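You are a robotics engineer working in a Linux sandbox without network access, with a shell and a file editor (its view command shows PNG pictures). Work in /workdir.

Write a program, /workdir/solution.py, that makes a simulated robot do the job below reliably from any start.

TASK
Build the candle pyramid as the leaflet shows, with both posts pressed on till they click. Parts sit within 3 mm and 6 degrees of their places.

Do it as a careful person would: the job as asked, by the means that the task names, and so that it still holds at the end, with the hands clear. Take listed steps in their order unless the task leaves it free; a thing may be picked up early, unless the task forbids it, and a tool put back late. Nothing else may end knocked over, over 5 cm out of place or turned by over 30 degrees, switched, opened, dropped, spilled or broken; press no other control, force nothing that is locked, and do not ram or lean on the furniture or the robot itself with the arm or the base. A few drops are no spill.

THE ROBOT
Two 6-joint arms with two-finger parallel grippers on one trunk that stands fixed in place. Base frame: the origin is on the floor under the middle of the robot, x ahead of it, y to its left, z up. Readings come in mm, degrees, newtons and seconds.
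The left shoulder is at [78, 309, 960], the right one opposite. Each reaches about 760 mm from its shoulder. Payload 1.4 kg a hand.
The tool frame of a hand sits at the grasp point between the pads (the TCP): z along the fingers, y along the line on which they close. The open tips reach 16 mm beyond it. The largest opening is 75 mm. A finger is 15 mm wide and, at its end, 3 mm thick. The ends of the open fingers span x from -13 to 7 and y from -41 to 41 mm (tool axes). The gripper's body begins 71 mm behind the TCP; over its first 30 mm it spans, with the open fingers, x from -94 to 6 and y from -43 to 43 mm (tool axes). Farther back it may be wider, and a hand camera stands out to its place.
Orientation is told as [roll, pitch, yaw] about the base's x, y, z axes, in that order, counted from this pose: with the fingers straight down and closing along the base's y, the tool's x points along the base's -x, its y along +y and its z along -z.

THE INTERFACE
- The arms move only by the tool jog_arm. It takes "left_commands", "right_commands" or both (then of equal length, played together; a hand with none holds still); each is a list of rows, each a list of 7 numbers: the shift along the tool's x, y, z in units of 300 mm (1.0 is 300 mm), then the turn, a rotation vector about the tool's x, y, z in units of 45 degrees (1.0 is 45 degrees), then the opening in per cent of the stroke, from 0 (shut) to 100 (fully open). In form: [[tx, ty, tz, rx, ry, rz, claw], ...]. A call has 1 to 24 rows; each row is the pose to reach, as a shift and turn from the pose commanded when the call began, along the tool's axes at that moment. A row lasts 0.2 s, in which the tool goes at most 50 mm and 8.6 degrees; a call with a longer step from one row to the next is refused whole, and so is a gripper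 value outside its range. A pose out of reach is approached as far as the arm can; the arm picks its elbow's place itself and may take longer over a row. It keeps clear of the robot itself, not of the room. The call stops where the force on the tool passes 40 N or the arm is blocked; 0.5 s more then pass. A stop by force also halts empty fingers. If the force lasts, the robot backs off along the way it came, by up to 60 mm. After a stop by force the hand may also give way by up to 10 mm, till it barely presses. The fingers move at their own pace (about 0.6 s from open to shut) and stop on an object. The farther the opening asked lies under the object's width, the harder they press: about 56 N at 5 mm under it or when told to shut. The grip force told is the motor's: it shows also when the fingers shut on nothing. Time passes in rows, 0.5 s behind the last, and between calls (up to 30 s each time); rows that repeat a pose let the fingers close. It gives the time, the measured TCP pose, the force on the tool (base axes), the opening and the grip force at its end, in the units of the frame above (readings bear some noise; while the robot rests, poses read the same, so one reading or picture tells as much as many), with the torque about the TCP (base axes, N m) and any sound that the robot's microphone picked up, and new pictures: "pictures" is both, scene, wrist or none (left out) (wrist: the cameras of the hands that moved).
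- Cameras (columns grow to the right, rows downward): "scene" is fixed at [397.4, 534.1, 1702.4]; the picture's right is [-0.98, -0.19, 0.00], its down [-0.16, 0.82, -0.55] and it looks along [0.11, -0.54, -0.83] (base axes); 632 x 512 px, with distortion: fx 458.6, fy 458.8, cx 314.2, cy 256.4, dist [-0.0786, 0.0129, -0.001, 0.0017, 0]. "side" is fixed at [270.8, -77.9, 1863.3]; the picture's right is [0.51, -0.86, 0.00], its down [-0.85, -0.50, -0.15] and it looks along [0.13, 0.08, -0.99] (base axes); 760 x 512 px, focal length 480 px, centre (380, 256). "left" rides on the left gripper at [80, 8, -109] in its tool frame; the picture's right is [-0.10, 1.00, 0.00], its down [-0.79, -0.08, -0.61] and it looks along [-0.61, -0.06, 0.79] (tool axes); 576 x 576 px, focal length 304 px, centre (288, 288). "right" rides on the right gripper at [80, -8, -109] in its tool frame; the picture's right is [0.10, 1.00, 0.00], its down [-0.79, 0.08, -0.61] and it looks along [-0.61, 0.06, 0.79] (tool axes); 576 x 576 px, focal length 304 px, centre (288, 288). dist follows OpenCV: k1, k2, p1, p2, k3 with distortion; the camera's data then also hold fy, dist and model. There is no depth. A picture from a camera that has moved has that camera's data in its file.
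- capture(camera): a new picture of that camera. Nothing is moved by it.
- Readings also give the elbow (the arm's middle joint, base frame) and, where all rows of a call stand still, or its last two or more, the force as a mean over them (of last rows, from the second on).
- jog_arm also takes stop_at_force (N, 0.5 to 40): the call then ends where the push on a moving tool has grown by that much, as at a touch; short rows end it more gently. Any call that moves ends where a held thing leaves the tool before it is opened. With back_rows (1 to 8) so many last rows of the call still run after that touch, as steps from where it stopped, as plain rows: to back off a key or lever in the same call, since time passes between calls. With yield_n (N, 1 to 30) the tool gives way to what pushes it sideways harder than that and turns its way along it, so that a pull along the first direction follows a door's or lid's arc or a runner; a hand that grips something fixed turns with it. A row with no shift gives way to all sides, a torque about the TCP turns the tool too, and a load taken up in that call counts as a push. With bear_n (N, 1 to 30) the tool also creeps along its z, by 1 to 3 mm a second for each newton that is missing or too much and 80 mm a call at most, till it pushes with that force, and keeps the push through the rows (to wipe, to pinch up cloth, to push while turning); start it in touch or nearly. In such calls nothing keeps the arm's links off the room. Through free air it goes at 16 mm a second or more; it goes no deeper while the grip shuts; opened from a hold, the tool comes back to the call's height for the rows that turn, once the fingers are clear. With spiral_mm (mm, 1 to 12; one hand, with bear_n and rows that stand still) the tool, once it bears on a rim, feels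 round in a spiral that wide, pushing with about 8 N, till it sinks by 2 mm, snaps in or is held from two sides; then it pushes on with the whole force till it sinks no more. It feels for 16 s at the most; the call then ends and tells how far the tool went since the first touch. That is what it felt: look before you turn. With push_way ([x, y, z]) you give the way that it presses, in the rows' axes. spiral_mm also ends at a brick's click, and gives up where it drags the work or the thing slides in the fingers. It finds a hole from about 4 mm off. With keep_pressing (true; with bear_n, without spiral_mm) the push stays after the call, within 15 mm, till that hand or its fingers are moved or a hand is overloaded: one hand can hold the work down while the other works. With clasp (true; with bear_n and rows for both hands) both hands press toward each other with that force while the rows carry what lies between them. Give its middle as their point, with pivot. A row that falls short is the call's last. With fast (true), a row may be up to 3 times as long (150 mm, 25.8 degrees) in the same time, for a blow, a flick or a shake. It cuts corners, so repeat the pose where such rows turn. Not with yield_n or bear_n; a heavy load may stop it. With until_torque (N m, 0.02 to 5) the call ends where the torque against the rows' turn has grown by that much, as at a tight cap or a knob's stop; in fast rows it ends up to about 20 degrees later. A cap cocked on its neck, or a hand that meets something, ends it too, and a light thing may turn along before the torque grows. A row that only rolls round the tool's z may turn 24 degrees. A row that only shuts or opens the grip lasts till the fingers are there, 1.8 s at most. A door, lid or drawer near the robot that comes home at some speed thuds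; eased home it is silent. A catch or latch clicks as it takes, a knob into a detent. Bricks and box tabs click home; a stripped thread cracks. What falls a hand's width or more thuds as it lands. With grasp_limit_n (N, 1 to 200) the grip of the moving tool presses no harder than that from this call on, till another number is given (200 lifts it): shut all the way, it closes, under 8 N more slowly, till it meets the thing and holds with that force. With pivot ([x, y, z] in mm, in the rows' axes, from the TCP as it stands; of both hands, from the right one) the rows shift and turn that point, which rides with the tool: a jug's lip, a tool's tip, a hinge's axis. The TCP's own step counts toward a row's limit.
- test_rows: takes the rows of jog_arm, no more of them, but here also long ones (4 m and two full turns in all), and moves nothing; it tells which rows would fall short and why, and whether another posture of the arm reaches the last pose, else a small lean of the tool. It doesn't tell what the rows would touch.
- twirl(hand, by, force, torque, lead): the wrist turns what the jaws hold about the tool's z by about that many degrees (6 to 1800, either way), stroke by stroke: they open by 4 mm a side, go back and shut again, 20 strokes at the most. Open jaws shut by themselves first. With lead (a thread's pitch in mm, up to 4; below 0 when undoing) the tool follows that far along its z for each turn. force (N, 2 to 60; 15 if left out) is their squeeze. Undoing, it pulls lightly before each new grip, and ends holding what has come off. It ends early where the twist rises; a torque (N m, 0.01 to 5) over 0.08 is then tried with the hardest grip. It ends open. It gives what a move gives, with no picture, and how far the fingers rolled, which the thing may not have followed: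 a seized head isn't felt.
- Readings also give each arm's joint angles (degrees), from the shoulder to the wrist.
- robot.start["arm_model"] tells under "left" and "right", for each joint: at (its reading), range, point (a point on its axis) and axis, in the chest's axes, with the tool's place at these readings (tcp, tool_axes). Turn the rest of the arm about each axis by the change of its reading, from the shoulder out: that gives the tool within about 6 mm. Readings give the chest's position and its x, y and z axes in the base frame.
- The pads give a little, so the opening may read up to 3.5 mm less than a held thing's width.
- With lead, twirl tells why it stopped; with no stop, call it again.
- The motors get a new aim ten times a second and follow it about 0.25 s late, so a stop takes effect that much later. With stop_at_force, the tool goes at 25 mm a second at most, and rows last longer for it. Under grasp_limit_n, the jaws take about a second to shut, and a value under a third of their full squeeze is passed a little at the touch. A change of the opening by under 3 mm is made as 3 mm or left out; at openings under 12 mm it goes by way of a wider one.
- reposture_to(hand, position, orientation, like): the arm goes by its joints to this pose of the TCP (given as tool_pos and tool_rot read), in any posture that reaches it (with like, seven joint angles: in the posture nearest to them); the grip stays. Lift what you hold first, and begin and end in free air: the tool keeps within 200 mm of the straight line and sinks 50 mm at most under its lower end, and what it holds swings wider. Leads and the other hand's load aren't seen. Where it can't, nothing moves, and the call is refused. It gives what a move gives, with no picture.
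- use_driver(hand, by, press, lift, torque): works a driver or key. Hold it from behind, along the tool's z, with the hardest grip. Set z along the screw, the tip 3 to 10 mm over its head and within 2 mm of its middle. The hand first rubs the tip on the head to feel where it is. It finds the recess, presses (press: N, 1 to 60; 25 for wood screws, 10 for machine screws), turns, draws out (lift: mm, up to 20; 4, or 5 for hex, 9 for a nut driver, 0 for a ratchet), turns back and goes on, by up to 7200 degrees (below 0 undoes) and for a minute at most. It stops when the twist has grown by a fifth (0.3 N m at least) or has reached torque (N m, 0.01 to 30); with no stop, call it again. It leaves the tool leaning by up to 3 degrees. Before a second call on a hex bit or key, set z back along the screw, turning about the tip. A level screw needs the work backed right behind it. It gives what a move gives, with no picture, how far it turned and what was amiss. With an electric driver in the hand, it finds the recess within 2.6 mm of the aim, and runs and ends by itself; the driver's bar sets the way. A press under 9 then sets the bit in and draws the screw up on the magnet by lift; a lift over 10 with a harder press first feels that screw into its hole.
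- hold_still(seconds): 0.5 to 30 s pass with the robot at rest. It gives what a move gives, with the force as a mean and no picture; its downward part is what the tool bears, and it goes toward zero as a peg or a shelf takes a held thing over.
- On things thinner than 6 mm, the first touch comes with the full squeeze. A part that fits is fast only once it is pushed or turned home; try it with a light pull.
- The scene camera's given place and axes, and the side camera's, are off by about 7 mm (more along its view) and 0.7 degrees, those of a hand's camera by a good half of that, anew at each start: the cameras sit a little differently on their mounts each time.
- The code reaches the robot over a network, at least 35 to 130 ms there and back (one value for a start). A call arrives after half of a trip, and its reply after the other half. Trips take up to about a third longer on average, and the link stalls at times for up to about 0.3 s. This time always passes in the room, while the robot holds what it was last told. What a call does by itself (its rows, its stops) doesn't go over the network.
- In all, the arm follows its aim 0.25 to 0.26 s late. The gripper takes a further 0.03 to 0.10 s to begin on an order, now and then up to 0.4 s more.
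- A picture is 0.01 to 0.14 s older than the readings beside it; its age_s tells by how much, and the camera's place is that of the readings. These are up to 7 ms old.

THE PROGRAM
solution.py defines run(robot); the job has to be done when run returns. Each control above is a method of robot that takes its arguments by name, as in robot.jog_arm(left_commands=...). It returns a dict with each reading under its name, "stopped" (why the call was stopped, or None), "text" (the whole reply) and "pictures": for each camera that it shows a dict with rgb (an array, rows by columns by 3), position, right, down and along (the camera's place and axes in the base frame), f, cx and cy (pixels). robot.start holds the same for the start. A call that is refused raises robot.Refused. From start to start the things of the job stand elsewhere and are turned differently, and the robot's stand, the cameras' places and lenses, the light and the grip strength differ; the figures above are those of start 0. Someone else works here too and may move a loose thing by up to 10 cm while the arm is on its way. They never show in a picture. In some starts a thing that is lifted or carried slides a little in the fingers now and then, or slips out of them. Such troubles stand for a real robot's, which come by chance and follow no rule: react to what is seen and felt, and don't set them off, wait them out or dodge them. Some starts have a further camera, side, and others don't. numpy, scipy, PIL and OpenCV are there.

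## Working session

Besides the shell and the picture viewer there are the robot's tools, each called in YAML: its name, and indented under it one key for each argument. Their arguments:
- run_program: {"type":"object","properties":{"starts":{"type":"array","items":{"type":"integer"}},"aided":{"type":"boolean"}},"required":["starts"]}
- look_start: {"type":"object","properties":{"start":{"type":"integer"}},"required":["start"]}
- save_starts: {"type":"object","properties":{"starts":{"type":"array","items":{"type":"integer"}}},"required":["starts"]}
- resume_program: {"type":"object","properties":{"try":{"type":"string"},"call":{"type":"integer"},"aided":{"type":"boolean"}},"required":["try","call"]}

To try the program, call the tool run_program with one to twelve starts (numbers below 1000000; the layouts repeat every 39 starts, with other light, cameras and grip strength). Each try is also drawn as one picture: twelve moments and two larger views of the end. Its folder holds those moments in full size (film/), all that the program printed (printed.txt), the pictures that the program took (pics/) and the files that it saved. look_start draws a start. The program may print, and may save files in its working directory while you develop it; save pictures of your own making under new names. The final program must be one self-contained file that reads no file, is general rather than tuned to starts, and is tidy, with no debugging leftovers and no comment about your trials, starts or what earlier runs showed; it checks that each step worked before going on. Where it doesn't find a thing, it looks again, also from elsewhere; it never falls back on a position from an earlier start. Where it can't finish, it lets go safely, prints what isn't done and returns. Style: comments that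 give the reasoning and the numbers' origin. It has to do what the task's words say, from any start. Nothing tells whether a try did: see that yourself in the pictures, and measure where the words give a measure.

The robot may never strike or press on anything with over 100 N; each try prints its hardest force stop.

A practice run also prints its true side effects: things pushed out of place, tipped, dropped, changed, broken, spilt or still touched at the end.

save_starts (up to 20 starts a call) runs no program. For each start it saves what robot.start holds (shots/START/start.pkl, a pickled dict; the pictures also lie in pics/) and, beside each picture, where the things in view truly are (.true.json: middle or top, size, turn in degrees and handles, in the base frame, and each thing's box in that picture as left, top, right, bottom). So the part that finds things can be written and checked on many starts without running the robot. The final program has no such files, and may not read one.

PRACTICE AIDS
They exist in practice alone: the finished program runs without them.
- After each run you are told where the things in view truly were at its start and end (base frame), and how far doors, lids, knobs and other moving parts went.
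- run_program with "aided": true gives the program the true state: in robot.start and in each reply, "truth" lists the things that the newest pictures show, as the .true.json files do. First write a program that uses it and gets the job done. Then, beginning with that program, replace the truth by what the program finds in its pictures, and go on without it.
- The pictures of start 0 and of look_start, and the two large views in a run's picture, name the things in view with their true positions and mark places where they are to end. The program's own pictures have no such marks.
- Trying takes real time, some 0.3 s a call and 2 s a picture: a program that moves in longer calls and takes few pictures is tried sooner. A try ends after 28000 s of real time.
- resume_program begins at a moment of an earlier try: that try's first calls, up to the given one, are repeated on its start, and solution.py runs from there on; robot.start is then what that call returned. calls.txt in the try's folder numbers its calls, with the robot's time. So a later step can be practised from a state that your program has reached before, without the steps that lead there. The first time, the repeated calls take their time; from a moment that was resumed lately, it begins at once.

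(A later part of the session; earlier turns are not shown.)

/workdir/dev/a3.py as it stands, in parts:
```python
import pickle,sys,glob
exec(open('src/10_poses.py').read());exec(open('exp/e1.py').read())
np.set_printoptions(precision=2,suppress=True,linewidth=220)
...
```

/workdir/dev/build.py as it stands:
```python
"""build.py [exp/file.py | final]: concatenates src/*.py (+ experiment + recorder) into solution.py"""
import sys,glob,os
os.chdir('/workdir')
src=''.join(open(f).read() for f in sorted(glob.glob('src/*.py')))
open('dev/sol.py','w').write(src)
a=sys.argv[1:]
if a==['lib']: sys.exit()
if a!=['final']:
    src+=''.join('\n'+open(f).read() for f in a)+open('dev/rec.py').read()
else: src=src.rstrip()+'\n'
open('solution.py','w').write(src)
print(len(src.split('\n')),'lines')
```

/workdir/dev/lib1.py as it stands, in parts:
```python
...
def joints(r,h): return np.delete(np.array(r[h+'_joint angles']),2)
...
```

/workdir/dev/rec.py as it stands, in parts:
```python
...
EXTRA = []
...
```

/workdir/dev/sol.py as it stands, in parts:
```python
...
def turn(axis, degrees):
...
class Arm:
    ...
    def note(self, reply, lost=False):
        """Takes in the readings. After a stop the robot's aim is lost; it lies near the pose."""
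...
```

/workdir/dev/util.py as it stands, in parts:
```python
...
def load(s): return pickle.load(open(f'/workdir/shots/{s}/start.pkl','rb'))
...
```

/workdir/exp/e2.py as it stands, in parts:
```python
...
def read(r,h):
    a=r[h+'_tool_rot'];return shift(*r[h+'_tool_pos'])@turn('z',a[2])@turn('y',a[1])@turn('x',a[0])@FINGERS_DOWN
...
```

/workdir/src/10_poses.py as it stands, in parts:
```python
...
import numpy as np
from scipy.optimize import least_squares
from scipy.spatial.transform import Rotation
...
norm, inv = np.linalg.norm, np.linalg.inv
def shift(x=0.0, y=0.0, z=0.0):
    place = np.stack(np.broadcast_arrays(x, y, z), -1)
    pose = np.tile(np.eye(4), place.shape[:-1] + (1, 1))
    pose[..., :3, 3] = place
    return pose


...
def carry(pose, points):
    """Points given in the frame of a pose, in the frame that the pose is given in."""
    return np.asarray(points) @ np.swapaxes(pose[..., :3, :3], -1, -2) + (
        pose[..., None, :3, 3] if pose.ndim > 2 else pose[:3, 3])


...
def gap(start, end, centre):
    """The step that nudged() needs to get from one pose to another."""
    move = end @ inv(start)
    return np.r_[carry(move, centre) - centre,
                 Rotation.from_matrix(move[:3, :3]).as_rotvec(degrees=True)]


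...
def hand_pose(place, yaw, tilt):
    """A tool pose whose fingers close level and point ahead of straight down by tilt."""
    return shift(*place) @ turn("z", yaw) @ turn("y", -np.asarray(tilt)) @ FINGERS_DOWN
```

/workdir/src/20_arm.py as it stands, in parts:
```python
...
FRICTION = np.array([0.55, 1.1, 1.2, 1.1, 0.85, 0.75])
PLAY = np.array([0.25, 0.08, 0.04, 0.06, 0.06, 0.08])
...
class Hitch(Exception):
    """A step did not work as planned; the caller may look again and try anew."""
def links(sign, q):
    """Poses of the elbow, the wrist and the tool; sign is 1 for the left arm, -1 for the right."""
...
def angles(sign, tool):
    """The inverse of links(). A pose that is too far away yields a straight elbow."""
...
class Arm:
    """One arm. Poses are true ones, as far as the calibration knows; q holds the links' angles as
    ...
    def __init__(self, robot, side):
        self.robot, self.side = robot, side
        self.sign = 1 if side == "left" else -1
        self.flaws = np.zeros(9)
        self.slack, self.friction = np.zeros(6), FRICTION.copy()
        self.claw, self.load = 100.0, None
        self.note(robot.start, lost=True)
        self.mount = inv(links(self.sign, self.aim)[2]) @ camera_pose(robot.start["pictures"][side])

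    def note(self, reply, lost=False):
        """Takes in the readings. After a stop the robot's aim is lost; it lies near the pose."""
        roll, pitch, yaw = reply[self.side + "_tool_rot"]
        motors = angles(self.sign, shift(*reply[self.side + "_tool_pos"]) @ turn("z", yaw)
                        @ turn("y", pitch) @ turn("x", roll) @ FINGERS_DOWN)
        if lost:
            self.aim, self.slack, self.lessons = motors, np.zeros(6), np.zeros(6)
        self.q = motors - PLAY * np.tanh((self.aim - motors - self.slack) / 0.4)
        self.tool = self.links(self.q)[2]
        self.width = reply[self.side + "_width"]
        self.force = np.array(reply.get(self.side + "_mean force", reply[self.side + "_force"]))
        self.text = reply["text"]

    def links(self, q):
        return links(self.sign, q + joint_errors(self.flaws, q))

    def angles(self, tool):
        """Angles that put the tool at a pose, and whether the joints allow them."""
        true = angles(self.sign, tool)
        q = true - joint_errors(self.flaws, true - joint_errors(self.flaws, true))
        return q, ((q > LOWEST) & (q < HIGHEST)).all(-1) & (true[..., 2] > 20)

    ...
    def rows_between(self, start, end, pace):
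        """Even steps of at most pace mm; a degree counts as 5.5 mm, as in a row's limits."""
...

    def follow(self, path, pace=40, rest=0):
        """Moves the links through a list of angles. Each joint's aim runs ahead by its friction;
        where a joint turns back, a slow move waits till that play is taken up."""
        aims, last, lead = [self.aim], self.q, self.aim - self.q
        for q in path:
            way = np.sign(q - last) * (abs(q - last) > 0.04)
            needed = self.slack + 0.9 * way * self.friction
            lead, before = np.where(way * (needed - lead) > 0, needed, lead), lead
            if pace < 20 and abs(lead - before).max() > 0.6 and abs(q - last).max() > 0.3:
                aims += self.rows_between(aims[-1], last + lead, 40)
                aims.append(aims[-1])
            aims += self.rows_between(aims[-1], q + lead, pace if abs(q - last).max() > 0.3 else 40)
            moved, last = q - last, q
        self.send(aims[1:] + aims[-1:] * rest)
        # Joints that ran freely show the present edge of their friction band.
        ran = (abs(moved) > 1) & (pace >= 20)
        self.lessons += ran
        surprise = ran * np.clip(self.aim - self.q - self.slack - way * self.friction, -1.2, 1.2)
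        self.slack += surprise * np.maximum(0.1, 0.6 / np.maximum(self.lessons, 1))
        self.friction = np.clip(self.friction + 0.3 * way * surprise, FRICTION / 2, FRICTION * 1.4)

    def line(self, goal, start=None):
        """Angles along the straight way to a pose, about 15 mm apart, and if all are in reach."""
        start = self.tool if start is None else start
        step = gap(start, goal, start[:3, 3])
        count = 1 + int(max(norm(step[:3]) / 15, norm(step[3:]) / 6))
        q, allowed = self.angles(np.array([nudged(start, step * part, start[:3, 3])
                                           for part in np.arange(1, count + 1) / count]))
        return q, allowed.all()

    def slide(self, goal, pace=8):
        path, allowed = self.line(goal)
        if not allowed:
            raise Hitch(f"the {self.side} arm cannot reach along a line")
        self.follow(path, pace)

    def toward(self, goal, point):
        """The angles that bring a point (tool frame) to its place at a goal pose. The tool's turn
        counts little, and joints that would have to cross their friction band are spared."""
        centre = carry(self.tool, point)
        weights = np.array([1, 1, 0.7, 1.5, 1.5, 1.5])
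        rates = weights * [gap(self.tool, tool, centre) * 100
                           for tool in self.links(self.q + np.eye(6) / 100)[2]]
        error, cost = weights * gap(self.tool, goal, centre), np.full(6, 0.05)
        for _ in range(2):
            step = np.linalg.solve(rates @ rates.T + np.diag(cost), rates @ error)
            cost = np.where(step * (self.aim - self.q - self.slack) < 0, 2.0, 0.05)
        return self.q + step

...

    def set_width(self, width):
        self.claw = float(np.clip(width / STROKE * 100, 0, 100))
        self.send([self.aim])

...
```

run_program:
  starts: [2]
  aided: true

```text
start 2: the program ran to its end; ended at 241 s after 200 calls; force stops 0; side effects: none; picture: runs/012_start2/film.png
truly, at the start (base frame, mm): pyramid base middle [391.0, 81.0, 761.0], turned -90.0 degrees; brass candle cup middle [225.0, 305.0, 756.0], turned -116.0 degrees; pyramid candle middle [345.0, 415.0, 786.0], turned -90.0 degrees; brass candle cup middle [298.0, 354.0, 762.0], turned -19.0 degrees; pyramid candle middle [345.0, 355.0, 786.0], turned -90.0 degrees; brass candle cup middle [227.0, 198.0, 756.0], turned 103.0 degrees; pyramid candle middle [345.0, 295.0, 786.0], turned -90.0 degrees; brass candle cup middle [305.0, 231.0, 762.0], turned -90.0 degrees; pyramid candle middle [345.0, 235.0, 786.0], turned -90.0 degrees; turntable middle [302.0, -147.0, 769.0], turned -90.0 degrees; carol singer middle [245.0, -250.0, 775.0], turned -135.0 degrees; carol singer middle [452.0, -243.0, 775.0], turned 130.0 degrees; carol singer middle [456.0, -336.0, 766.0], turned 99.0 degrees; cross bar middle [405.0, -205.0, 758.0], turned -90.0 degrees; spindle middle [500.0, -286.0, 839.0], turned -90.0 degrees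; fan wheel middle [470.0, 325.0, 768.0], turned -90.0 degrees
truly, at the end (base frame, mm): pyramid base middle [391.0, 81.0, 761.0], turned -90.0 degrees; brass candle cup middle [225.0, 305.0, 756.0], turned -116.0 degrees; pyramid candle middle [345.0, 415.0, 786.0], turned -90.0 degrees; brass candle cup middle [298.0, 354.0, 762.0], turned -19.0 degrees; pyramid candle middle [345.0, 355.0, 786.0], turned -90.0 degrees; brass candle cup middle [227.0, 198.0, 756.0], turned 103.0 degrees; pyramid candle middle [345.0, 295.0, 786.0], turned -90.0 degrees; brass candle cup middle [305.0, 231.0, 762.0], turned -90.0 degrees; pyramid candle middle [345.0, 235.0, 786.0], turned -90.0 degrees; turntable middle [302.0, -147.0, 769.0], turned -90.0 degrees; carol singer middle [245.0, -250.0, 775.0], turned -135.0 degrees; carol singer middle [452.0, -243.0, 775.0], turned 130.0 degrees; carol singer middle [456.0, -336.0, 766.0], turned 99.0 degrees; cross bar middle [405.0, -205.0, 758.0], turned -90.0 degrees; spindle middle [500.0, -286.0, 839.0], turned -90.0 degrees; fan wheel middle [470.0, 325.0, 768.0], turned -90.0 degrees
calls 201 pics 0 real 179 cpu 1
```

```bash
cd /workdir; cat > dev/a6.py <<'E'
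import pickle,sys,numpy as np
np.set_printoptions(precision=1,suppress=True,linewidth=220)
for t,e,l,s,f in pickle.load(open(sys.argv[1]+'/extra.pkl','rb')): print(t,e,l,*((s,f) if t=='transit' else ()))
E
python dev/a6.py runs/012_start2
```

```text
transit [  3.1   2.8 -27.9   0.2  -0.3  -0.7] [-1.  -0.5 -2.1 -0.7 -1.  -1.8] [0. 0. 0. 0. 0. 0.] [0.6 1.1 1.2 1.1 0.8 0.8]
down [ 1.7 -3.3  1.6 -0.1 -0.8  0.4] [-0.4 -0.9  1.  -1.4 -0.8 -0.9]
s0 [-0.6 -1.9  3.4  0.  -0.3  0.5] [ 0.6 -1.2  0.7 -0.9 -0.9  0.6]
s0 [ 3.  -0.   1.3  0.  -0.5  0.4] [ 0.5 -1.2  0.6  0.6  0.8  0.9]
s0 [-1.2  0.4 -1.3  0.   0.2 -0.2] [ 0.5  1.  -1.4 -0.8  0.7  0.6]
s0 [-0.6 -0.5  0.7 -0.2 -0.3  0.5] [ 0.5  0.9  0.9  1.   0.7 -0.9]
s0 [ 1.   0.1  1.8 -0.2 -0.8  0.6] [ 0.4 -0.7  1.   0.7 -0.8  0.7]
s0 [ 0.5 -3.2  2.1  0.2 -0.7 -0.6] [-0.2 -1.   0.9 -0.7 -0.6  0.7]
s1 [ 1.3 -2.1  2.  -0.2 -0.7  0.6] [ 0.6 -1.3  0.8 -1.   0.8 -0.6]
s1 [-0.8 -0.8 -0.2 -0.3  0.2  0.7] [ 0.6 -1.3  0.8 -0.8  0.8  1. ]
s1 [ 0.6 -0.4  0.  -0.1 -0.1  0. ] [ 0.7 -1.3  0.8  0.9  0.7  1.1]
s2 [ 0.3  0.5  2.   0.1 -0.8 -0.4] [ 0.6  0.7  0.9 -0.8  0.7  0.6]
s2 [-0.1  0.7  2.  -0.4 -0.8  0.9] [ 0.3 -0.9  1.1 -1.   0.6 -0.7]
s2 [-1.1 -2.6  2.1 -0.3 -0.5  0.3] [-0.5 -1.6  1.4 -1.1 -0.7  0.7]
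s2 [-0.4 -0.4  0.8  0.   0.   0.1] [ 0.4 -1.6  1.3 -0.9 -0.8  0.8]
s4 [ 1.6 -0.3 -0.9  0.1  0.1  0. ] [ 0.5 -1.2  1.  -0.9 -0.7  0.9]
up [-1.9 -0.2 -1.   0.1  0.2 -0.5] [ 0.5  1.  -1.4  1.1  0.7  0.4]
transit [  7.3  -0.  -22.7  -0.8  -2.1   0.6] [ 0.2 -0.9  0.6 -2.2 -0.7 -1.2] [-0.2  0.4 -0.6  0.2  0.  -0.6] [0.7 0.9 1.5 1.  0.8 1. ]
down [-5.3 -2.3 -2.3 -0.1  0.8 -0.5] [-0.5 -1.2  1.1 -1.7  0.5  0.4]
s0 [ 0.9 -3.   3.5 -0.3 -0.3 -0.3] [ 0.5 -1.3  0.8  1.  -0.7  0.6]
s0 [-2.5  0.1 -1.9  0.1  0.6 -0. ] [ 0.6 -1.5 -1.4 -1.3 -0.7  0.7]
s0 [-0.2  0.2 -3.1  0.2  0.1 -0.1] [ 0.7 -1.5  1.2  0.5 -0.6  0.5]
s0 [-0.9  1.   1.7 -0.2  0.2  0.5] [ 0.5  1.1  0.8 -0.7  0.8 -0.8]
s0 [-1.2 -4.6  3.5 -0.5 -0.3 -0. ] [-0.3 -1.1  0.8  0.9  0.8  0.8]
s0 [-3.4 -2.2 -5.6 -0.1  0.3 -0.3] [ 0.6 -1.5 -0.2 -0.1  0.6  0.9]
s1 [-3.6  1.6 -4.1  0.1 -0.3 -0.2] [ 0.6  0.9  1.3 -1.1 -0.5  0.6]
s1 [-0.  -0.5  4.6 -0.7 -1.1  0.5] [ 0.6 -1.3  1.3 -1.5  0.9 -0.6]
s1 [-0.4  1.5 -0.3 -0.3 -0.1  0.5] [ 0.4 -1.5  1.7 -1.7 -0.7  0.4]
s1 [-1.2 -2.6  0.6 -0.2  0.2 -0.4] [-0.5 -1.5  1.4 -1.4  0.7  0.5]
s1 [ 1.  -2.2  0.9 -0.1 -0.2 -0.4] [ 0.5 -1.4  1.3  0.8 -0.7  0.3]
s1 [-4.6  0.5 -3.2  0.   0.6  0.3] [ 0.6  0.6 -0.8 -1.4 -0.5 -0.8]
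s2 [-1.6  3.2 -0.9 -0.2 -0.6  0.7] [ 0.3  0.7  1.3  0.9 -0.4  0.5]
s2 [-1.  -0.   5.  -0.5 -1.  -0. ] [-0.9 -1.2  0.8 -0.8  0.6  0.5]
s2 [-2.9 -0.6  0.3 -0.2  0.1 -0.3] [-0.8 -1.7  1.3 -1.2 -0.7  0.5]
s2 [-1.6 -0.3 -1.9  0.2  0.6 -0.4] [ 0.3 -1.4  1.2 -0.7 -0.9  0.2]
s2 [ 1.1  0.8  2.4 -0.2 -0.1  0.5] [ 0.1  1.1  0.9  1.1 -0.8 -0.8]
s2 [ 3.  -0.5  5.2 -0.4 -1.1  0.4] [-0.9 -1.3 -1.6  0.2 -0.7  0.5]
s3 [-4.9 -0.4 -4.6  0.1  0.8 -0.4] [-0.7 -1.3 -1.4 -0.8  0.5  0.3]
s3 [-1.8 -0.6 -3.2 -0.2  0.4  0.4] [ 0.4 -1.2  0.9  1.1 -0.5 -0.6]
s3 [-1.6  0.6 -0.9 -0.1  0.3  0.5] [ 0.4  1.2  0.9 -1.  -0.5  0.5]
s3 [ 0.8  0.2  2.7 -0.2 -0.6  0. ] [ 0.2 -1.1  1.2  0.6  0.7  0.4]
s3 [-5.5 -2.  -4.7  0.1  0.7 -0.7] [-0.5 -1.4 -0.9 -1.2  0.5  0.3]
s3 [-1.4 -2.7 -0.8 -0.5 -0.4  0.1] [ 0.6  1.1  0.8  0.9 -0.6 -0.7]
s4 [-2.2 -0.2 -0.8 -0.4 -0.4  0.4] [ 0.6  0.9  1.  -1.1 -0.8  0.6]
up [-2.1  2.3  0.2  0.1 -0.3  0.4] [ 0.5 -1.5 -0.9  0.7 -0.5  0.7]
transit [ -1.7  -0.5 -36.8  -0.4   1.3   0.4] [-0.9 -0.8  1.4  0.9  0.8  1.1] [-0.3  0.3 -0.7 -0.1  0.1 -0.5] [0.6 1.  1.4 1.4 0.8 0.9]
down [ 3.  -3.8  2.6 -0.1 -0.2 -1.4] [-0.  -0.5  0.6 -1.   0.5  0.6]
s0 [-3.7 -3.2 -2.3 -0.5  1.1 -0.2] [ 0.7 -0.7 -1.3 -0.6 -0.6 -0.8]
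s0 [ 1.3  0.5  2.6  0.2 -0.5  0.3] [ 0.8  0.9  0.7  0.9 -0.5  0.8]
s0 [ 1.1  0.9  0.3  0.1 -0.4  0.1] [ 0.5 -0.8 -1.8  0.4  0.7  0.7]
s0 [-3.1 -4.1 -4.5 -0.2  0.9 -0.8] [-0.1 -0.7 -1.2 -1.2  0.8  0.7]
s0 [ 1.8 -2.7  1.4 -0.4 -1.   0.4] [ 0.5  0.8  0.9  0.7  0.5 -0.4]
s0 [-6.3 -2.9 -2.6 -0.4  0.5  0.4] [ 0.7 -1.2 -1.  -0.8 -0.8  0.9]
s1 [ 1.1  1.7  0.9  0.5 -1.7 -0.1] [ 0.5  0.9  0.7  0.8 -0.7  0.6]
s1 [-1.1 -3.4  1.  -0.1 -0.5  0.2] [-0.2 -0.5  0.4 -0.5  0.8 -0.4]
s1 [-1.6 -1.9  1.7  0.   0.2  0.3] [ 0.6 -0.9  0.7 -0.7 -0.5  0.9]
s1 [ 1.4 -0.   1.1  0.1  0.1 -0.1] [ 0.7 -0.8  0.7  0.9  0.8  0.8]
s1 [-3.7  0.8 -1.  -0.1  0.7  0.1] [ 0.4  0.9 -1.4 -1.1  0.8  0.5]
s1 [ 1.7 -1.3  0.4 -0.3 -0.4  0.1] [-0.7 -0.7  0.9  0.6  0.6 -0.9]
s2 [-1.  -0.5  1.7 -0.  -0.9 -0. ] [ 0.2  0.5  1.1 -1.3 -0.7  0.5]
s2 [ 2.9 -0.4  1.1  0.2 -1.4 -0.4] [-0.7 -0.9  1.1  0.3 -0.9  0.2]
s2 [ 1.  -0.8  0.4  0.1 -0.7  0.4] [ 0.5 -1.   1.  -1.3 -0.7 -0.6]
s2 [-2.8 -1.   0.6  0.2  0.3  0.2] [ 0.6 -1.4  1.1 -0.8 -0.5  0.7]
s2 [ 1.8  1.1 -1.1  0.1  0.3  0.1] [ 0.5 -0.9  1.   0.6  0.7  0.6]
s2 [-6.2 -1.3 -3.1 -0.2  1.2 -0. ] [ 0.5  0.7 -1.  -0.8  0.8  0.6]
s3 [ 0.1 -0.6 -0.7 -0.2 -0.2 -0.3] [ 0.4 -0.8  1.2  0.6  0.5  0.3]
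s4 [-0.  -1.   2.8 -0.1 -0.9  0.6] [ 0.6  0.8  0.7 -0.8 -0.5 -0.4]
up [-4.4  0.6 -2.8 -0.1  0.5  0.1] [ 0.3 -1.1 -1.   0.9 -0.6  0.4]
transit [ -1.3  -1.5 -32.1  -0.2  -0.2  -0.5] [ 0.3  0.8 -0.9 -2.2 -1.1 -1.5] [-0.3  0.3 -0.5 -0.2  0.1 -0.4] [0.6 1.  1.6 1.3 0.8 1. ]
down [-4.   2.5  1.3 -0.6  0.5  1.1] [ 0.2 -1.4  1.1 -1.5 -0.9 -0.4]
s0 [-1.6 -7.   0.  -0.4  0.3 -0.2] [-0.  -1.4  1.3  0.8  0.8  0.8]
s0 [-0.2 -2.5 -1.7 -0.   0.1 -0.5] [ 0.5  1.1 -1.1  0.3  0.5  0.6]
s0 [-1.3  0.9 -3.5  0.1  0.8 -0. ] [ 0.4  1.4 -1.3 -0.9 -0.9 -1.2]
s0 [-1.  -4.4  3.2 -0.5 -0.2  0.1] [-0.3  1.   0.9  0.7 -0.6 -0.4]
s0 [-2.5 -1.3 -1.2 -0.3  0.2  0.3] [ 0.5 -1.  -0.7  0.4 -0.6  0.8]
s0 [-1.1  0.6 -0.7  0.1 -0.1 -0.2] [ 0.4 -1.2  1.   1.1  0.6  0.6]
s1 [-3.1 -0.8  0.3 -0.1 -0.4 -0.2] [ 0.5 -1.5  1.  -0.9  0.7  0.5]
s1 [-1.6  0.5 -3.2 -0.1  0.6 -0.3] [ 0.3 -1.4  1.1 -1.4  0.1  0.4]
s1 [-0.6 -5.8  0.7 -0.2 -0.  -0.8] [-0.1 -1.3  0.9  1.  -0.7  0.4]
s1 [-3.  -2.  -2.5  0.4  0.7 -0.4] [ 0.6  1.  -1.3 -1.1 -0.7  0.3]
s1 [-0.9 -1.2  1.6 -0.3  0.2  0.4] [ 0.8 -0.9  0.9  1.  -0.5 -0.6]
s1 [ 0.7  0.6  1.3 -0.4 -0.   0.7] [ 0.7 -1.  -1.3  0.7 -0.5  0.9]
s2 [-4.4 -4.  -4.2  0.4  0.8 -0.6] [-0.2  1.2  0.6 -0.6  0.8  0.8]
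s2 [-1.  -2.8  0.4  0.2 -0.1 -0.7] [ 0.6 -0.8  1.   0.8  0.7  0.4]
s2 [ 1.5 -3.   4.3 -0.8 -0.3 -0.1] [ 0.7 -0.8  0.5  1.   0.4 -0.6]
s2 [-2.7  1.7 -1.4 -0.   0.9  0.1] [ 0.6 -1.  -1.3 -1.  -0.9  0.5]
s2 [-1.3 -3.   2.7  0.   0.1 -0.4] [-0.4 -1.3  0.8  1.  -0.8  0.6]
s2 [ 0.7 -1.9  2.7  0.2 -0.3 -0.2] [ 0.5 -1.5 -1.6  0.8 -0.7  0.5]
s3 [-1.5 -1.  -1.8 -0.3  0.4  0.3] [ 0.6  0.9 -1.3  1.   0.6 -0.7]
s3 [ 0.4 -0.3  3.3 -0.4 -0.6  0.4] [ 0.6  0.5  1.   0.6 -0.7  0.8]
s3 [-3.8  2.2 -4.1  0.1  0.5  0. ] [ 0.4 -0.9 -0.8 -1.2  0.5  0.6]
s3 [-3.2 -3.2 -2.4  0.  -0.1 -0.7] [-0.4 -1.1  1.4  0.8  0.4  0.5]
s3 [-1.7 -2.   2.1 -0.3 -0.2  0.1] [ 0.6 -1.4  1.2 -1.2 -0.6 -0.8]
s3 [-1.2 -0.3 -2.1  0.2  0.4  0.1] [ 0.7 -1.3  1.3 -1.4 -0.5  0.5]
s4 [0.6 0.  0.2 0.1 0.1 0.1] [ 0.7  1.2  0.9 -1.3  0.8  0.6]
up [-1.3  0.5 -0.5  0.1  0.5  0.2] [ 0.7  1.3 -1.8  1.8  0.9  0.7]
transit [  0.8   2.8 -30.2   0.2   0.1  -1.2] [ 1.   1.2 -1.3 -0.9 -0.3  2.3] [0. 0. 0. 0. 0. 0.] [0.6 1.1 1.2 1.1 0.8 0.8]
down [ 2.5 -3.2  3.  -0.4 -0.8  0.8] [ 0.6 -1.2  0.7 -1.2  0.8  1. ]
s0 [-3.7 -1.7 -3.9  0.   0.8  1.1] [-0.5 -1.3 -0.2 -1.2  0.7 -0.9]
s0 [ 1.6 -1.3  1.5  0.3 -0.5  0.1] [-0.8  1.1  0.7  1.  -0.9 -1.1]
s0 [ 1.1 -1.5  1.6  0.1 -0.4 -0.2] [-1.1 -1.  -1.5 -0.8 -1.  -1.1]
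s0 [-0.8  1.3  0.1 -0.1  0.  -0.1] [-0.8 -1.1 -1.3 -0.8 -0.8 -0.8]
s0 [-0.2 -5.6  0.9 -0.5 -0.1 -0.2] [ 0.1 -1.2  0.9  1.2 -0.7  0.8]
s0 [ 3.3 -2.7  0.8 -0.4 -0.5  0.3] [-0.7 -1.   0.6  0.8  0.8 -0.7]
s1 [ 2.7 -0.7  1.3 -0.2 -1.  -0.3] [ 0.8  1.2  0.6 -0.9  0.9 -0.5]
s1 [ 1.7 -1.8  3.5 -0.1 -0.9  0.3] [ 0.5 -1.2  0.6 -0.9  0.8  1. ]
s1 [ 0.6 -1.1 -0.5  0.   0.3  0.5] [-0.5 -0.8  0.3 -0.7  0.7 -0.6]
s1 [ 0.1 -0.3  0.5  0.1  0.2  0.1] [-0.6  1.1 -1.2 -0.7 -0.8 -0.7]
s2 [ 2.3 -0.3  3.5 -0.1 -0.7 -0.2] [-0.6  1.   0.5 -0.8 -0.7 -0.6]
s2 [ 0.5 -0.2  3.2 -0.1 -0.3  0.5] [-0.6 -1.2 -1.6 -0.6  0.6  1.1]
s2 [-1.3  0.6 -0.4 -0.1  0.4  0.8] [-0.5 -1.2 -1.5  1.3  0.5 -0.7]
s2 [-0.  -3.9 -0.3 -0.2 -0.  -0.2] [ 0.3  1.  -1.3  1.1 -0.6 -1. ]
s2 [ 0.4 -2.6  0.1  0.2 -0.1 -0.6] [-0.8  1.  -1.3  1.1  0.7 -0.9]
s2 [-0.2  0.6 -1.  -0.3 -0.   0.8] [-0.5  1.  -1.1 -1.  -0.6  1. ]
s3 [-0.5 -0.6  0.9 -0.3 -0.1  0.9] [ 0.9  0.9  0.9 -0.8  0.8 -0.8]
s3 [-0.1 -1.4  2.6  0.4 -0.5 -0. ] [ 0.4 -1.4  0.8  1.1  0.3 -1.1]
s3 [ 1.4 -1.2  1.5  0.4 -0.6 -0.3] [-0.6 -1.6  0.9  0.7 -0.8 -0.9]
s3 [ 0.6 -0.7 -2.6  0.   0.4 -0.3] [-0.7 -0.9 -1.5 -0.6 -0.7 -0.7]
s3 [ 0.6 -1.5  2.6 -0.5 -0.1  0.8] [-0.7  0.9  0.7 -0.7 -0.6  0.6]
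s3 [ 1.1  0.4  1.9 -0.3 -0.2  0.9] [-0.6 -1.1 -1.3  0.9  0.7 -1. ]
s4 [ 2.6 -3.4  4.  -0.2 -1.  -0.5] [ 0.4  0.9  0.5 -0.8 -0.6 -1. ]
up [-1.7 -0.7  0.6  0.1 -0.  -0.6] [-0.5  0.7 -0.9  1.1  0.8 -0.5]
transit [  6.    0.6 -27.4   0.2  -1.8   0. ] [ 0.8 -1.4  1.7 -2.9 -0.5 -0.7] [ 0.3  0.1 -0.1  0.1  0.   0.7] [0.7 1.1 1.2 1.  0.8 1. ]
down [-0.7 -2.1  2.3  0.1  0.3 -0.5] [ 0.5 -1.5  1.2 -2.1  0.8 -0.4]
s0 [ 2.2 -0.9  1.1 -0.1  0.2  0.4] [-0.7 -1.2  0.7  1.1  0.5  0.8]
s0 [-2.5  0.2  2.4 -0.3  0.6  0.7] [-0.5  0.8 -1.4 -0.7 -0.4 -0.6]
s0 [-1.8 -0.1  2.8 -0.   0.6  0.2] [ 0.8 -1.4 -1.4  1.4 -0.7 -0.7]
s0 [-0.2 -0.2  2.6  0.2  0.1 -0.5] [ 0.7  1.  -1.8  1.8 -0.7 -0.2]
s0 [ 0.5  0.4 -0.8 -0.1 -0.4  0.2] [-0.2  0.8 -1.3  1.1 -0.6  1.1]
s1 [-1.4 -0.5  0.3  0.1 -0.8  0.3] [-0.3  1.   0.7 -0.9  0.8 -0.6]
s1 [-2.3 -0.4  1.8  0.3 -0.6  0.5] [-0.4 -1.5  1.4 -1.4  0.4 -1. ]
s1 [ 0.2  0.7  1.2  0.2  0.2 -0. ] [-0.3 -1.3  0.7 -1.  -0.4 -0.8]
s1 [ 0.1  0.5  0.7 -0.2  0.2  0.5] [-0.3 -1.2 -1.4  1.2 -0.7  1. ]
s2 [ 0.6 -0.6  2.4 -0.4 -0.1  0.4] [-0.3  1.2  0.3 -0.8 -0.5 -0.7]
s2 [-0.4  0.9  2.5 -0.1  0.4  0.4] [-0.3 -0.9 -1.8  1.7  0.6 -0.9]
s2 [ 1.5  0.1  0.5  0.2  0.1 -0.1] [ 0.7  1.2 -2.   1.6 -0.5 -0.8]
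s2 [ 0.1 -0.8 -1.2 -0.2 -0.1  0.4] [-0.4  1.2 -1.7  1.3 -0.5  1. ]
s2 [-1.4 -0.3 -0.3 -0.1  0.   0.5] [-0.4  1.   1.1 -1.3  0.7 -0.6]
s2 [ 1.1  0.7  3.3  0.2 -0.4  0.3] [-0.4 -1.1  0.7  1.1 -0.6 -0.8]
s3 [-1.4  0.5  1.7  0.2  0.2 -0. ] [-0.4 -1.3 -1.3 -1.2 -0.7 -0.6]
s3 [ 1.  -0.1 -0.5 -0.4  0.2  0.6] [-0.4 -1.   0.8  1.  -0.8  0.7]
s3 [ 0.5 -3.5 -0.4 -0.2  0.5  0.3] [ 0.2  1.1 -1.2 -1.3  0.5 -0.8]
s3 [ 0.7 -2.4 -0.2  0.1  0.3  0.2] [-0.7  1.2 -1.2  1.  -0.6 -1.1]
s3 [-0.6  0.6  0.8  0.4  0.   0.1] [-0.8  1.  -1.1  1.  -0.9 -1.1]
s3 [ 0.6  1.2  0.7  0.3 -0.2 -0.5] [-0.6 -0.9 -1.2  0.9 -0.8 -0.5]
s4 [ 1.8 -1.8  1.2 -0.1 -0.6 -0.1] [ 0.6  1.2  0.6 -1.3 -0.8  1. ]
up [-1.3 -0.5 -0.9 -0.   0.4  0.2] [-0.5 -0.9 -1.2  1.3  0.6 -0.6]
transit [ -1.4  -0.1 -29.1   0.2   0.4  -0.3] [-0.6 -0.8  0.7  1.9  0.8  1.7] [ 0.2  0.1 -0.1 -0.2  0.2  0.6] [0.7 1.1 1.2 1.4 0.7 1. ]
down [0.5 1.  0.2 0.1 0.1 1.1] [-0.4 -0.7  0.6 -1.4  0.6  0.9]
s0 [-3.5 -0.5 -1.6  0.1  0.9  0.4] [ 0.7 -0.6 -1.  -0.9 -0.3 -0.6]
s0 [ 0.6 -2.2  1.7 -0.2 -0.4  0.2] [-0.8  0.8  0.7  1.  -0.3 -1.1]
s0 [-2.1  0.7 -0.5  0.1  0.2  0. ] [-0.8 -1.  -0.9 -1.3 -0.5 -1.1]
s0 [ 0.6  0.  -1.4  0.  -0.2 -0.1] [-0.8 -1.   1.1  0.8 -0.5 -1. ]
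s0 [ 0.8 -0.9  1.6 -0.2 -0.5  0.8] [-0.9  1.   0.8 -1.5 -0.7  0.6]
s0 [-2.6 -1.9 -0.3  0.3  0.4  0.3] [ 0.3 -0.7 -1.2 -1.   0.6 -0.8]
s1 [-2.3  0.6 -0.9  0.2 -0.2 -0. ] [-0.4  0.8  1.  -1.2 -0.5 -0.7]
s1 [ 2.5  0.4  0.3  0.  -1.  -0.1] [-0.4 -0.9  1.1  0.7 -0.7 -0.6]
s1 [-4.8  0.2 -4.2 -0.1  0.7  0.4] [-0.4 -1.  -0.4 -1.2 -0.6  1. ]
s1 [ 1.   1.7  0.4 -0.2 -1.1  0.6] [-0.   0.7  1.   0.9  0.8 -0.3]
s1 [-2.6  0.7  1.3 -0.2 -0.4  0.2] [ 0.9 -1.2  0.9 -0.9 -0.5 -0.4]
s1 [-1.3 -1.1 -1.1  0.   0.4 -0.2] [ 0.5 -1.   1.  -0.7 -0.5 -0.5]
s2 [-2.6  1.6  1.2  0.3  0.2 -0.1] [-0.3  0.7  1.  -0.9  0.8 -0.2]
s2 [ 1.8 -1.3  2.1 -0.2 -0.8  0.3] [ 0.7 -1.2  1.   0.8 -0.5  1. ]
s2 [-3.3  4.3 -2.9  0.4  0.6  1. ] [ 0.3 -1.3 -0.5 -1.2  0.7 -0.4]
s2 [ 1.8  0.8 -2.2  0.1 -0.1  0.4] [ 1.1 -0.9  0.8  0.9 -0.4 -0.4]
s2 [-1.9 -1.7  0.4  0.  -0.2 -0.5] [ 0.6  0.7  1.  -1.3 -0.5 -0.3]
s2 [ 2.3 -0.8  0.3 -0.1 -0.6  0.7] [-0.4 -0.8  1.   0.7  0.8  0.8]
s3 [-2.5  0.7  1.5  0.1 -0.2  0.8] [-0.3  0.6 -1.2 -1.   0.7 -0.7]
s3 [ 0.7 -0.2  1.9  0.  -1.   0.4] [-0.4 -1.3  0.9  0.9 -0.6 -1.1]
s3 [-1.6  0.5 -0.9  0.3  0.1 -0.2] [-0.5 -1.3  0.9 -1.2 -0.7 -0.9]
s3 [-1.9 -0.4 -1.1 -0.1  0.7  0.6] [-0.6 -1.1  1.  -0.8 -0.8  0.8]
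s3 [ 2.7 -0.4  3.5 -0.2 -0.7  0.8] [-0.5  0.8  0.6  1.1  0.8 -0.8]
s3 [-3.4 -2.7 -0.7  0.   0.5 -0.3] [ 0.1 -1.  -0.9 -1.2 -0.5 -1.1]
s4 [-3.5 -1.1  0.2  0.  -0.4 -0.8] [-0.9  0.5  1.  -0.8 -0.5 -0.7]
up [-1.1 -0.1 -0.  -0.2 -0.1  1. ] [-0.9 -1.1 -0.9  1.2 -0.6  0.5]
transit [  3.1  -6.8 -30.8  -0.4  -0.7  -0.2] [-0.   0.9 -0.4 -2.5 -0.7 -1.2] [ 0.2  0.2 -0.2 -0.1  0.2  0.6] [0.7 1.1 1.1 1.5 0.7 1. ]
down [-4.  -3.1 -2.6  0.1  0.7 -0.5] [-0.6 -1.3  1.5 -2.2 -0.6 -0.9]
s0 [ 3.6 -0.5  4.4 -0.2 -0.5  0.2] [-0.7 -1.   0.5  1.3 -0.7  0.8]
s0 [-0.1  0.9  1.7 -0.6  0.4  0.4] [-0.5 -0.9 -1.3 -1.  -0.5 -0.7]
s0 [ 0.   1.6 -1.  -0.4  0.5  0.2] [ 0.7 -0.8 -1.2  0.9 -0.3 -0.8]
s0 [ 1.4  2.  -0.1  0.1  0.1  0.1] [ 0.8  1.2 -1.3  0.9  0.7 -0.6]
s0 [ 1.4 -0.4  2.1 -0.4 -0.4  0.3] [ 0.8  1.3 -1.7  1.3  0.7  0.8]
s0 [-0.9 -0.8 -2.4 -0.1 -0.1  0.3] [ 0.6  1.1 -0.9  0.6  0.7 -0.6]
s1 [-1.6 -2.1 -2.8  0.  -0.1  0.2] [-0.6  1.1  0.6 -0.9 -0.7 -0.9]
s1 [-1.1 -2.1  2.1  0.3 -0.3 -0. ] [-0.9 -1.2  0.8 -1.4 -1.1 -1. ]
s1 [-1.2  1.1 -1.3 -0.1  0.3  0.2] [-0.7 -1.1  0.8 -1.3 -1.  -1. ]
s1 [ 0.2  0.3  0.7  0.1  0.1 -0.3] [ 0.5 -1.1  0.7  1.2 -0.9 -0.6]
s2 [ 0.7 -0.4 -0.4 -0.  -0.1  0. ] [ 0.3  1.2  0.4 -1.4  0.6  1.2]
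s2 [-1.2  0.   0.6 -0.2 -0.   0.4] [-0.3  1.   0.4 -1.4  0.4 -0.8]
s2 [-0.3 -0.2  2.2  0.1 -0.2  0.1] [ 0.4 -1.   0.6  1.2 -0.6 -0.9]
s2 [-0.3 -0.3  2.8  0.2 -0.2 -0.1] [-0.4 -1.4  0.6  1.3 -0.6 -0.7]
s2 [ 1.   0.2  3.  -0.1 -0.5  0.3] [-0.4 -1.6  0.6  1.  -0.7  1.1]
s2 [ 0.4  0.2 -1.5 -0.3  0.2  0.4] [-0.4 -1.2 -1.1 -1.3 -0.8 -0.8]
s3 [-1.4 -0.2 -1.5 -0.2  0.6  0. ] [-0.4  1.  -1.  -0.9 -0.8 -0.8]
s3 [-0.8 -0.3  1.  -0.1  0.3 -0.1] [-0.4 -0.9  0.6  1.4 -0.8 -0.7]
s3 [ 1.1  0.4  4.1  0.1 -0.2 -0.1] [-0.4 -1.  -1.2  1.6 -0.8 -0.6]
s3 [ 1.3  0.   1.3 -0.5 -0.4  0.3] [-0.3 -1.  -1.3  1.4 -0.6  0.8]
s3 [-1.9 -0.2 -2.3 -0.4  0.5  0.3] [-0.3  1.  -1.3 -1.1  0.7 -0.6]
s3 [ 0.4  0.5  3.7  0.1 -0.6  0.2] [ 0.4  0.6  0.9  0.7  0.6 -0.7]
up [ 0.7  0.3  8.3  0.2 -0.7  0.1] [ 0.5 -1.2 -1.7  1.7 -0.6 -0.7]
```

```bash
cd /workdir
python - <<'E'
s=open('src/20_arm.py').read()
a=s.index("    def follow(self");b=s.index("    def line(self")
s=s[:a]+'''    def follow(self, path, pace=40, rest=0):
        """Moves the links through a list of angles, good to a few mm. Each joint's aim runs ahead
        by most of its friction; a slow move first waits for the joints that have to turn back."""
        aims, last, lead = [self.aim], self.q, self.aim - self.q
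        for q in path:
            way = np.sign(q - last) * (abs(q - last) > 0.1)
            needed = 0.8 * way * FRICTION
            lead, before = np.where(way * (needed - lead) > 0, needed, lead), lead
            if pace < 20 and len(aims) == 1 and abs(lead - before).max() > 0.6:
                aims += self.rows_between(self.aim, last + lead, 40)
                aims.append(aims[-1])
            aims += self.rows_between(aims[-1], q + lead, pace)
            last = q
        self.send(aims[1:] + aims[-1:] * rest)

'''+s[b:]
a=s.index("    def toward(self");b=s.index("    def set_width")
s=s[:a]+'''    def rates(self, q, point):
        """Shift of a point (tool frame) and turn of the tool per degree of each joint."""
        tools = self.links(q + np.eye(7, 6, -1) / 100)[2]
        return np.transpose([gap(tools[0], t, carry(tools[0], point)) * 100 for t in tools[1:]])

    def arrive(self, goal, point=(0, 0, 0), path=(), pace=40):
        """Ends a path at a pose with every joint pulled taut in one direction.

        A joint that turns back has to cross its friction band, whose width is known only to some
        mm at the tool, while one that goes on follows within half a mm. The directions are those of
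        a motion that leaves the point (tool frame) in place; so some mix of joints going on can
        move the point any way, at the price of a slight turn of the tool."""
        q, allowed = self.angles(goal)
        if not allowed:
            raise Hitch(f"the {self.side} arm cannot reach its goal")
        moves = self.rates(q, point)[:3]
        wishes = np.array([(a, 1, -1.5, 2, b, c) for a in (-0.6, 0.6) for b in (-1.5, 1.5)
                           for c in (-1, 1)])
        idle = wishes - wishes @ np.linalg.pinv(moves) @ moves
        idle = idle[np.argmax((idle / wishes).min(1))]
        self.way = np.sign(idle)
        idle = self.way * np.maximum(abs(idle) * 0.6, 0.5 * FRICTION)
        self.follow([*path[:-1], q - 2.2 * idle], pace, rest=2)
        self.follow([q - 0.8 * idle], rest=2)

    def settle(self, goal, point=(0, 0, 0), within=1.0, tries=6):
        """After arrive(): brings a point (tool frame) to its place at a goal pose by advancing
        joints. Returns whether it got within so many mm, sideways."""
        weights = np.array([1, 1, 0.7, 0.5, 0.5, 0.5])
        for left in range(tries, -1, -1):
            error = gap(self.tool, goal, carry(self.tool, point))
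            if norm(error[:2]) < within and abs(error[2]) < 1.5 * within:
                return True
            if left:
                rates = weights[:, None] * self.rates(self.q, point) * self.way
                advance = nnls(np.r_[rates, 0.3 * np.eye(6)], np.r_[weights * error, np.zeros(6)])[0]
                self.send(self.rows_between(self.aim, self.aim + self.way * advance, 5))
        return False

'''+s[b:]
s=s.replace("        self.slack, self.friction = np.zeros(6), FRICTION.copy()\n","        self.way = np.ones(6)\n")
s=s.replace("self.aim, self.slack, self.lessons = motors, np.zeros(6), np.zeros(6)","self.aim = motors").replace(" - motors - self.slack)"," - motors)")
open('src/20_arm.py','w').write(s)
s=open('src/10_poses.py').read().replace("import least_squares","import least_squares, nnls");open('src/10_poses.py','w').write(s)
E
cat > exp/e3.py <<'E'
def run(robot):
    rng=np.random.default_rng(int(robot.start['left_tool_pos'][0]*10))
    for side in('left','right'):
        a=Arm(robot,side);s=a.sign;pt=np.array([0,0,25.])
        for x,y,z,yaw,tilt in[(400,300,1010,0,20),(440,180,1010,-20,35),(300,350,1000,40,15),(500,170,1030,-20,50)]:
            goal=hand_pose((x,y*s,z),yaw*s,tilt);E=[]
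            f=Arm.send
            def send(*x,**k):
                f(a,*x,**k);E[-1].append(gap(a.tool,goal,carry(a.tool,pt)))
            a.send=send
            E.append([]);a.arrive(goal,pt)
            E.append([]);a.settle(goal,pt,1)
            for k,dz in enumerate((-6,-3,0,-4)):
                goal=shift(*rng.normal(0,(2,.7,.7,0)[k],2),dz)@goal;E.append([]);a.settle(goal,pt,.7 if k<3 else 1,6 if k<3 else 1)
            E.append([]);goal=shift(z=25)@goal;a.slide(goal)
            EXTRA.append((a.way,E))
E
cat > dev/a6.py <<'E'
import pickle,sys,numpy as np,glob
np.set_printoptions(precision=1,suppress=True,linewidth=220)
for f in glob.glob(sys.argv[1]+'*/extra.pkl'):
  for w,E in pickle.load(open(f,'rb')):
    print(' | '.join(' '.join('%.1f'%np.hypot(*e[:2]) for e in S) for S in E),'  z,rot',E[5][-1][2:])
E
python dev/build.py exp/e3.py
```

```text
325 lines
```

run_program:
  starts: [2]
  aided: true

```text
start 2: the program ran to its end; ended at 110 s after 108 calls; force stops 0; side effects: none; picture: runs/013_start2/film.png
truly, at the start (base frame, mm): pyramid base middle [391.0, 81.0, 761.0], turned -90.0 degrees; brass candle cup middle [225.0, 305.0, 756.0], turned -116.0 degrees; pyramid candle middle [345.0, 415.0, 786.0], turned -90.0 degrees; brass candle cup middle [298.0, 354.0, 762.0], turned -19.0 degrees; pyramid candle middle [345.0, 355.0, 786.0], turned -90.0 degrees; brass candle cup middle [227.0, 198.0, 756.0], turned 103.0 degrees; pyramid candle middle [345.0, 295.0, 786.0], turned -90.0 degrees; brass candle cup middle [305.0, 231.0, 762.0], turned -90.0 degrees; pyramid candle middle [345.0, 235.0, 786.0], turned -90.0 degrees; turntable middle [302.0, -147.0, 769.0], turned -90.0 degrees; carol singer middle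 [245.0, -250.0, 775.0], turned -135.0 degrees; carol singer middle [452.0, -243.0, 775.0], turned 130.0 degrees; carol singer middle [456.0, -336.0, 766.0], turned 99.0 degrees; cross bar middle [405.0, -205.0, 758.0], turned -90.0 degrees; spindle middle [500.0, -286.0, 839.0], turned -90.0 degrees; fan wheel middle [470.0, 325.0, 768.0], turned -90.0 degrees
truly, at the end (base frame, mm): pyramid base middle [391.0, 81.0, 761.0], turned -90.0 degrees; brass candle cup middle [225.0, 305.0, 756.0], turned -116.0 degrees; pyramid candle middle [345.0, 415.0, 786.0], turned -90.0 degrees; brass candle cup middle [298.0, 354.0, 762.0], turned -19.0 degrees; pyramid candle middle [345.0, 355.0, 786.0], turned -90.0 degrees; brass candle cup middle [227.0, 198.0, 756.0], turned 103.0 degrees; pyramid candle middle [345.0, 295.0, 786.0], turned -90.0 degrees; brass candle cup middle [305.0, 231.0, 762.0], turned -90.0 degrees; pyramid candle middle [345.0, 235.0, 786.0], turned -90.0 degrees; turntable middle [302.0, -147.0, 769.0], turned -90.0 degrees; carol singer middle [245.0, -250.0, 775.0], turned -135.0 degrees; carol singer middle [452.0, -243.0, 775.0], turned 130.0 degrees; carol singer middle [456.0, -336.0, 766.0], turned 99.0 degrees; cross bar middle [405.0, -205.0, 758.0], turned -90.0 degrees; spindle middle [500.0, -286.0, 839.0], turned -90.0 degrees; fan wheel middle [470.0, 325.0, 768.0], turned -90.0 degrees
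calls 109 pics 0 real 83 cpu 0
```

```bash
cd /workdir; python dev/a6.py runs/013
```

```text
4.0 4.3 | 2.3 1.0 | 1.1 0.9 1.0 0.9 0.5 | 1.0 0.6 | 0.6 | 0.7 | 1.6   z,rot [-2.6  1.4 -2.9 -0.9]
1.5 1.0 |  | 1.5 1.2 0.9 1.3 0.6 | 1.0 0.5 | 0.5 | 0.5 | 1.2   z,rot [-1.7 -1.6 -1.4  0.1]
1.5 2.2 | 0.5 | 0.7 0.4 1.3 0.9 0.4 | 0.6 0.8 0.3 | 1.0 0.7 | 0.8 | 2.1   z,rot [-1.  -0.6 -4.2 -0.3]
4.2 1.4 | 3.6 3.8 4.2 0.3 | 1.2 0.7 0.8 1.1 1.4 1.1 | 0.2 |  | 0.6 | 2.0   z,rot [-2.   0.1 -2.3 -0.2]
1.4 0.9 |  | 2.6 1.5 1.7 0.4 | 0.6 | 1.2 1.3 1.2 1.2 1.1 0.5 | 0.6 | 2.7   z,rot [-0.7 -0.7 -3.4  0.5]
1.8 2.2 | 1.3 1.1 0.4 | 0.8 0.8 0.8 0.8 0.1 | 2.7 0.5 |  | 0.8 | 1.9   z,rot [ 0.2  1.9 -2.   0.1]
1.3 0.4 |  | 0.7 0.7 1.0 0.4 | 0.9 1.4 0.4 | 0.5 | 0.3 | 1.3   z,rot [-1.9 -0.4 -3.7  0.3]
4.6 1.0 |  | 0.9 0.5 0.6 | 1.9 0.6 | 1.5 0.5 | 1.3 | 3.4   z,rot [-3.8 -0.1 -1.5 -0. ]
```

```bash
cd /workdir
cat > exp/e4.py <<'E'
def run(robot):
    arms=[Arm(robot,s) for s in('left','right')]
    B=[t for t in robot.start['truth'] if t['name']=='pyramid base']
    def shot(a,tag):
        r=robot.capture(camera=a.side);a.note(r);EXTRA.append((tag,a.side,a.q.copy(),a.aim.copy(),a.width,len(robot.log)-1,arms[a.sign>0].q.copy()))
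        B.extend(t for t in r.get('truth',[]) if t['name']=='pyramid base')
    for a in arms:
        a.claw=0.;s=a.sign
        for x,y,yaw,tilt in[(250,400,0,0),(370,400,0,10),(460,380,0,25),(450,190,-15,25),(360,170,-15,10),(260,180,-15,0)]:
            a.follow([a.angles(hand_pose((x,y*s,985),yaw*s,tilt))[0]],rest=3);shot(a,'survey')
        a.follow([a.angles(hand_pose((270,330*s,1000),0,0))[0]])
    c=np.array(B[0]['centre'])
    for a in arms:
        a.claw=100.;s=a.sign
        yaw,tilt,far=[g.ravel() for g in np.meshgrid(np.arange(-110,41,10)*s,np.arange(0,51,10),(310,360,420))]
        eye=a.mount@turn('x',27)
        T=hand_pose((0,0,0),yaw,tilt);cam=T@eye
        T[:,:3,3]=c-cam[:,:3,2]*far[:,None]-cam[:,:3,3]
        q,ok=a.angles(T);ok&=(T[:,2,3]>965)&(T[:,0,3]>230)&(T[:,0,3]<500)&(T[:,1,3]*s>-60)
        q=q[ok];ch=[q[np.argmin(abs(tilt[ok]-25)+far[ok]/10+abs(q[:,5]))]]
        for k in range(4): ch.append(q[np.argmax(np.min([norm((q-p)*[2,2,2,1,1,.6],axis=1) for p in ch],0))])
        while ch:
            p=ch.pop(int(np.argmin([abs(p-a.q).max() for p in ch])))
            T=a.links(np.linspace(a.q,p,8))[2];T[:,2,3]=np.maximum(T[:,2,3],965)
            a.follow(a.angles(T[1:])[0],rest=3);shot(a,'cal')
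        a.follow([a.angles(hand_pose((270,330*s,1020),0,0))[0]])
E
python dev/build.py exp/e4.py
```

```text
335 lines
```

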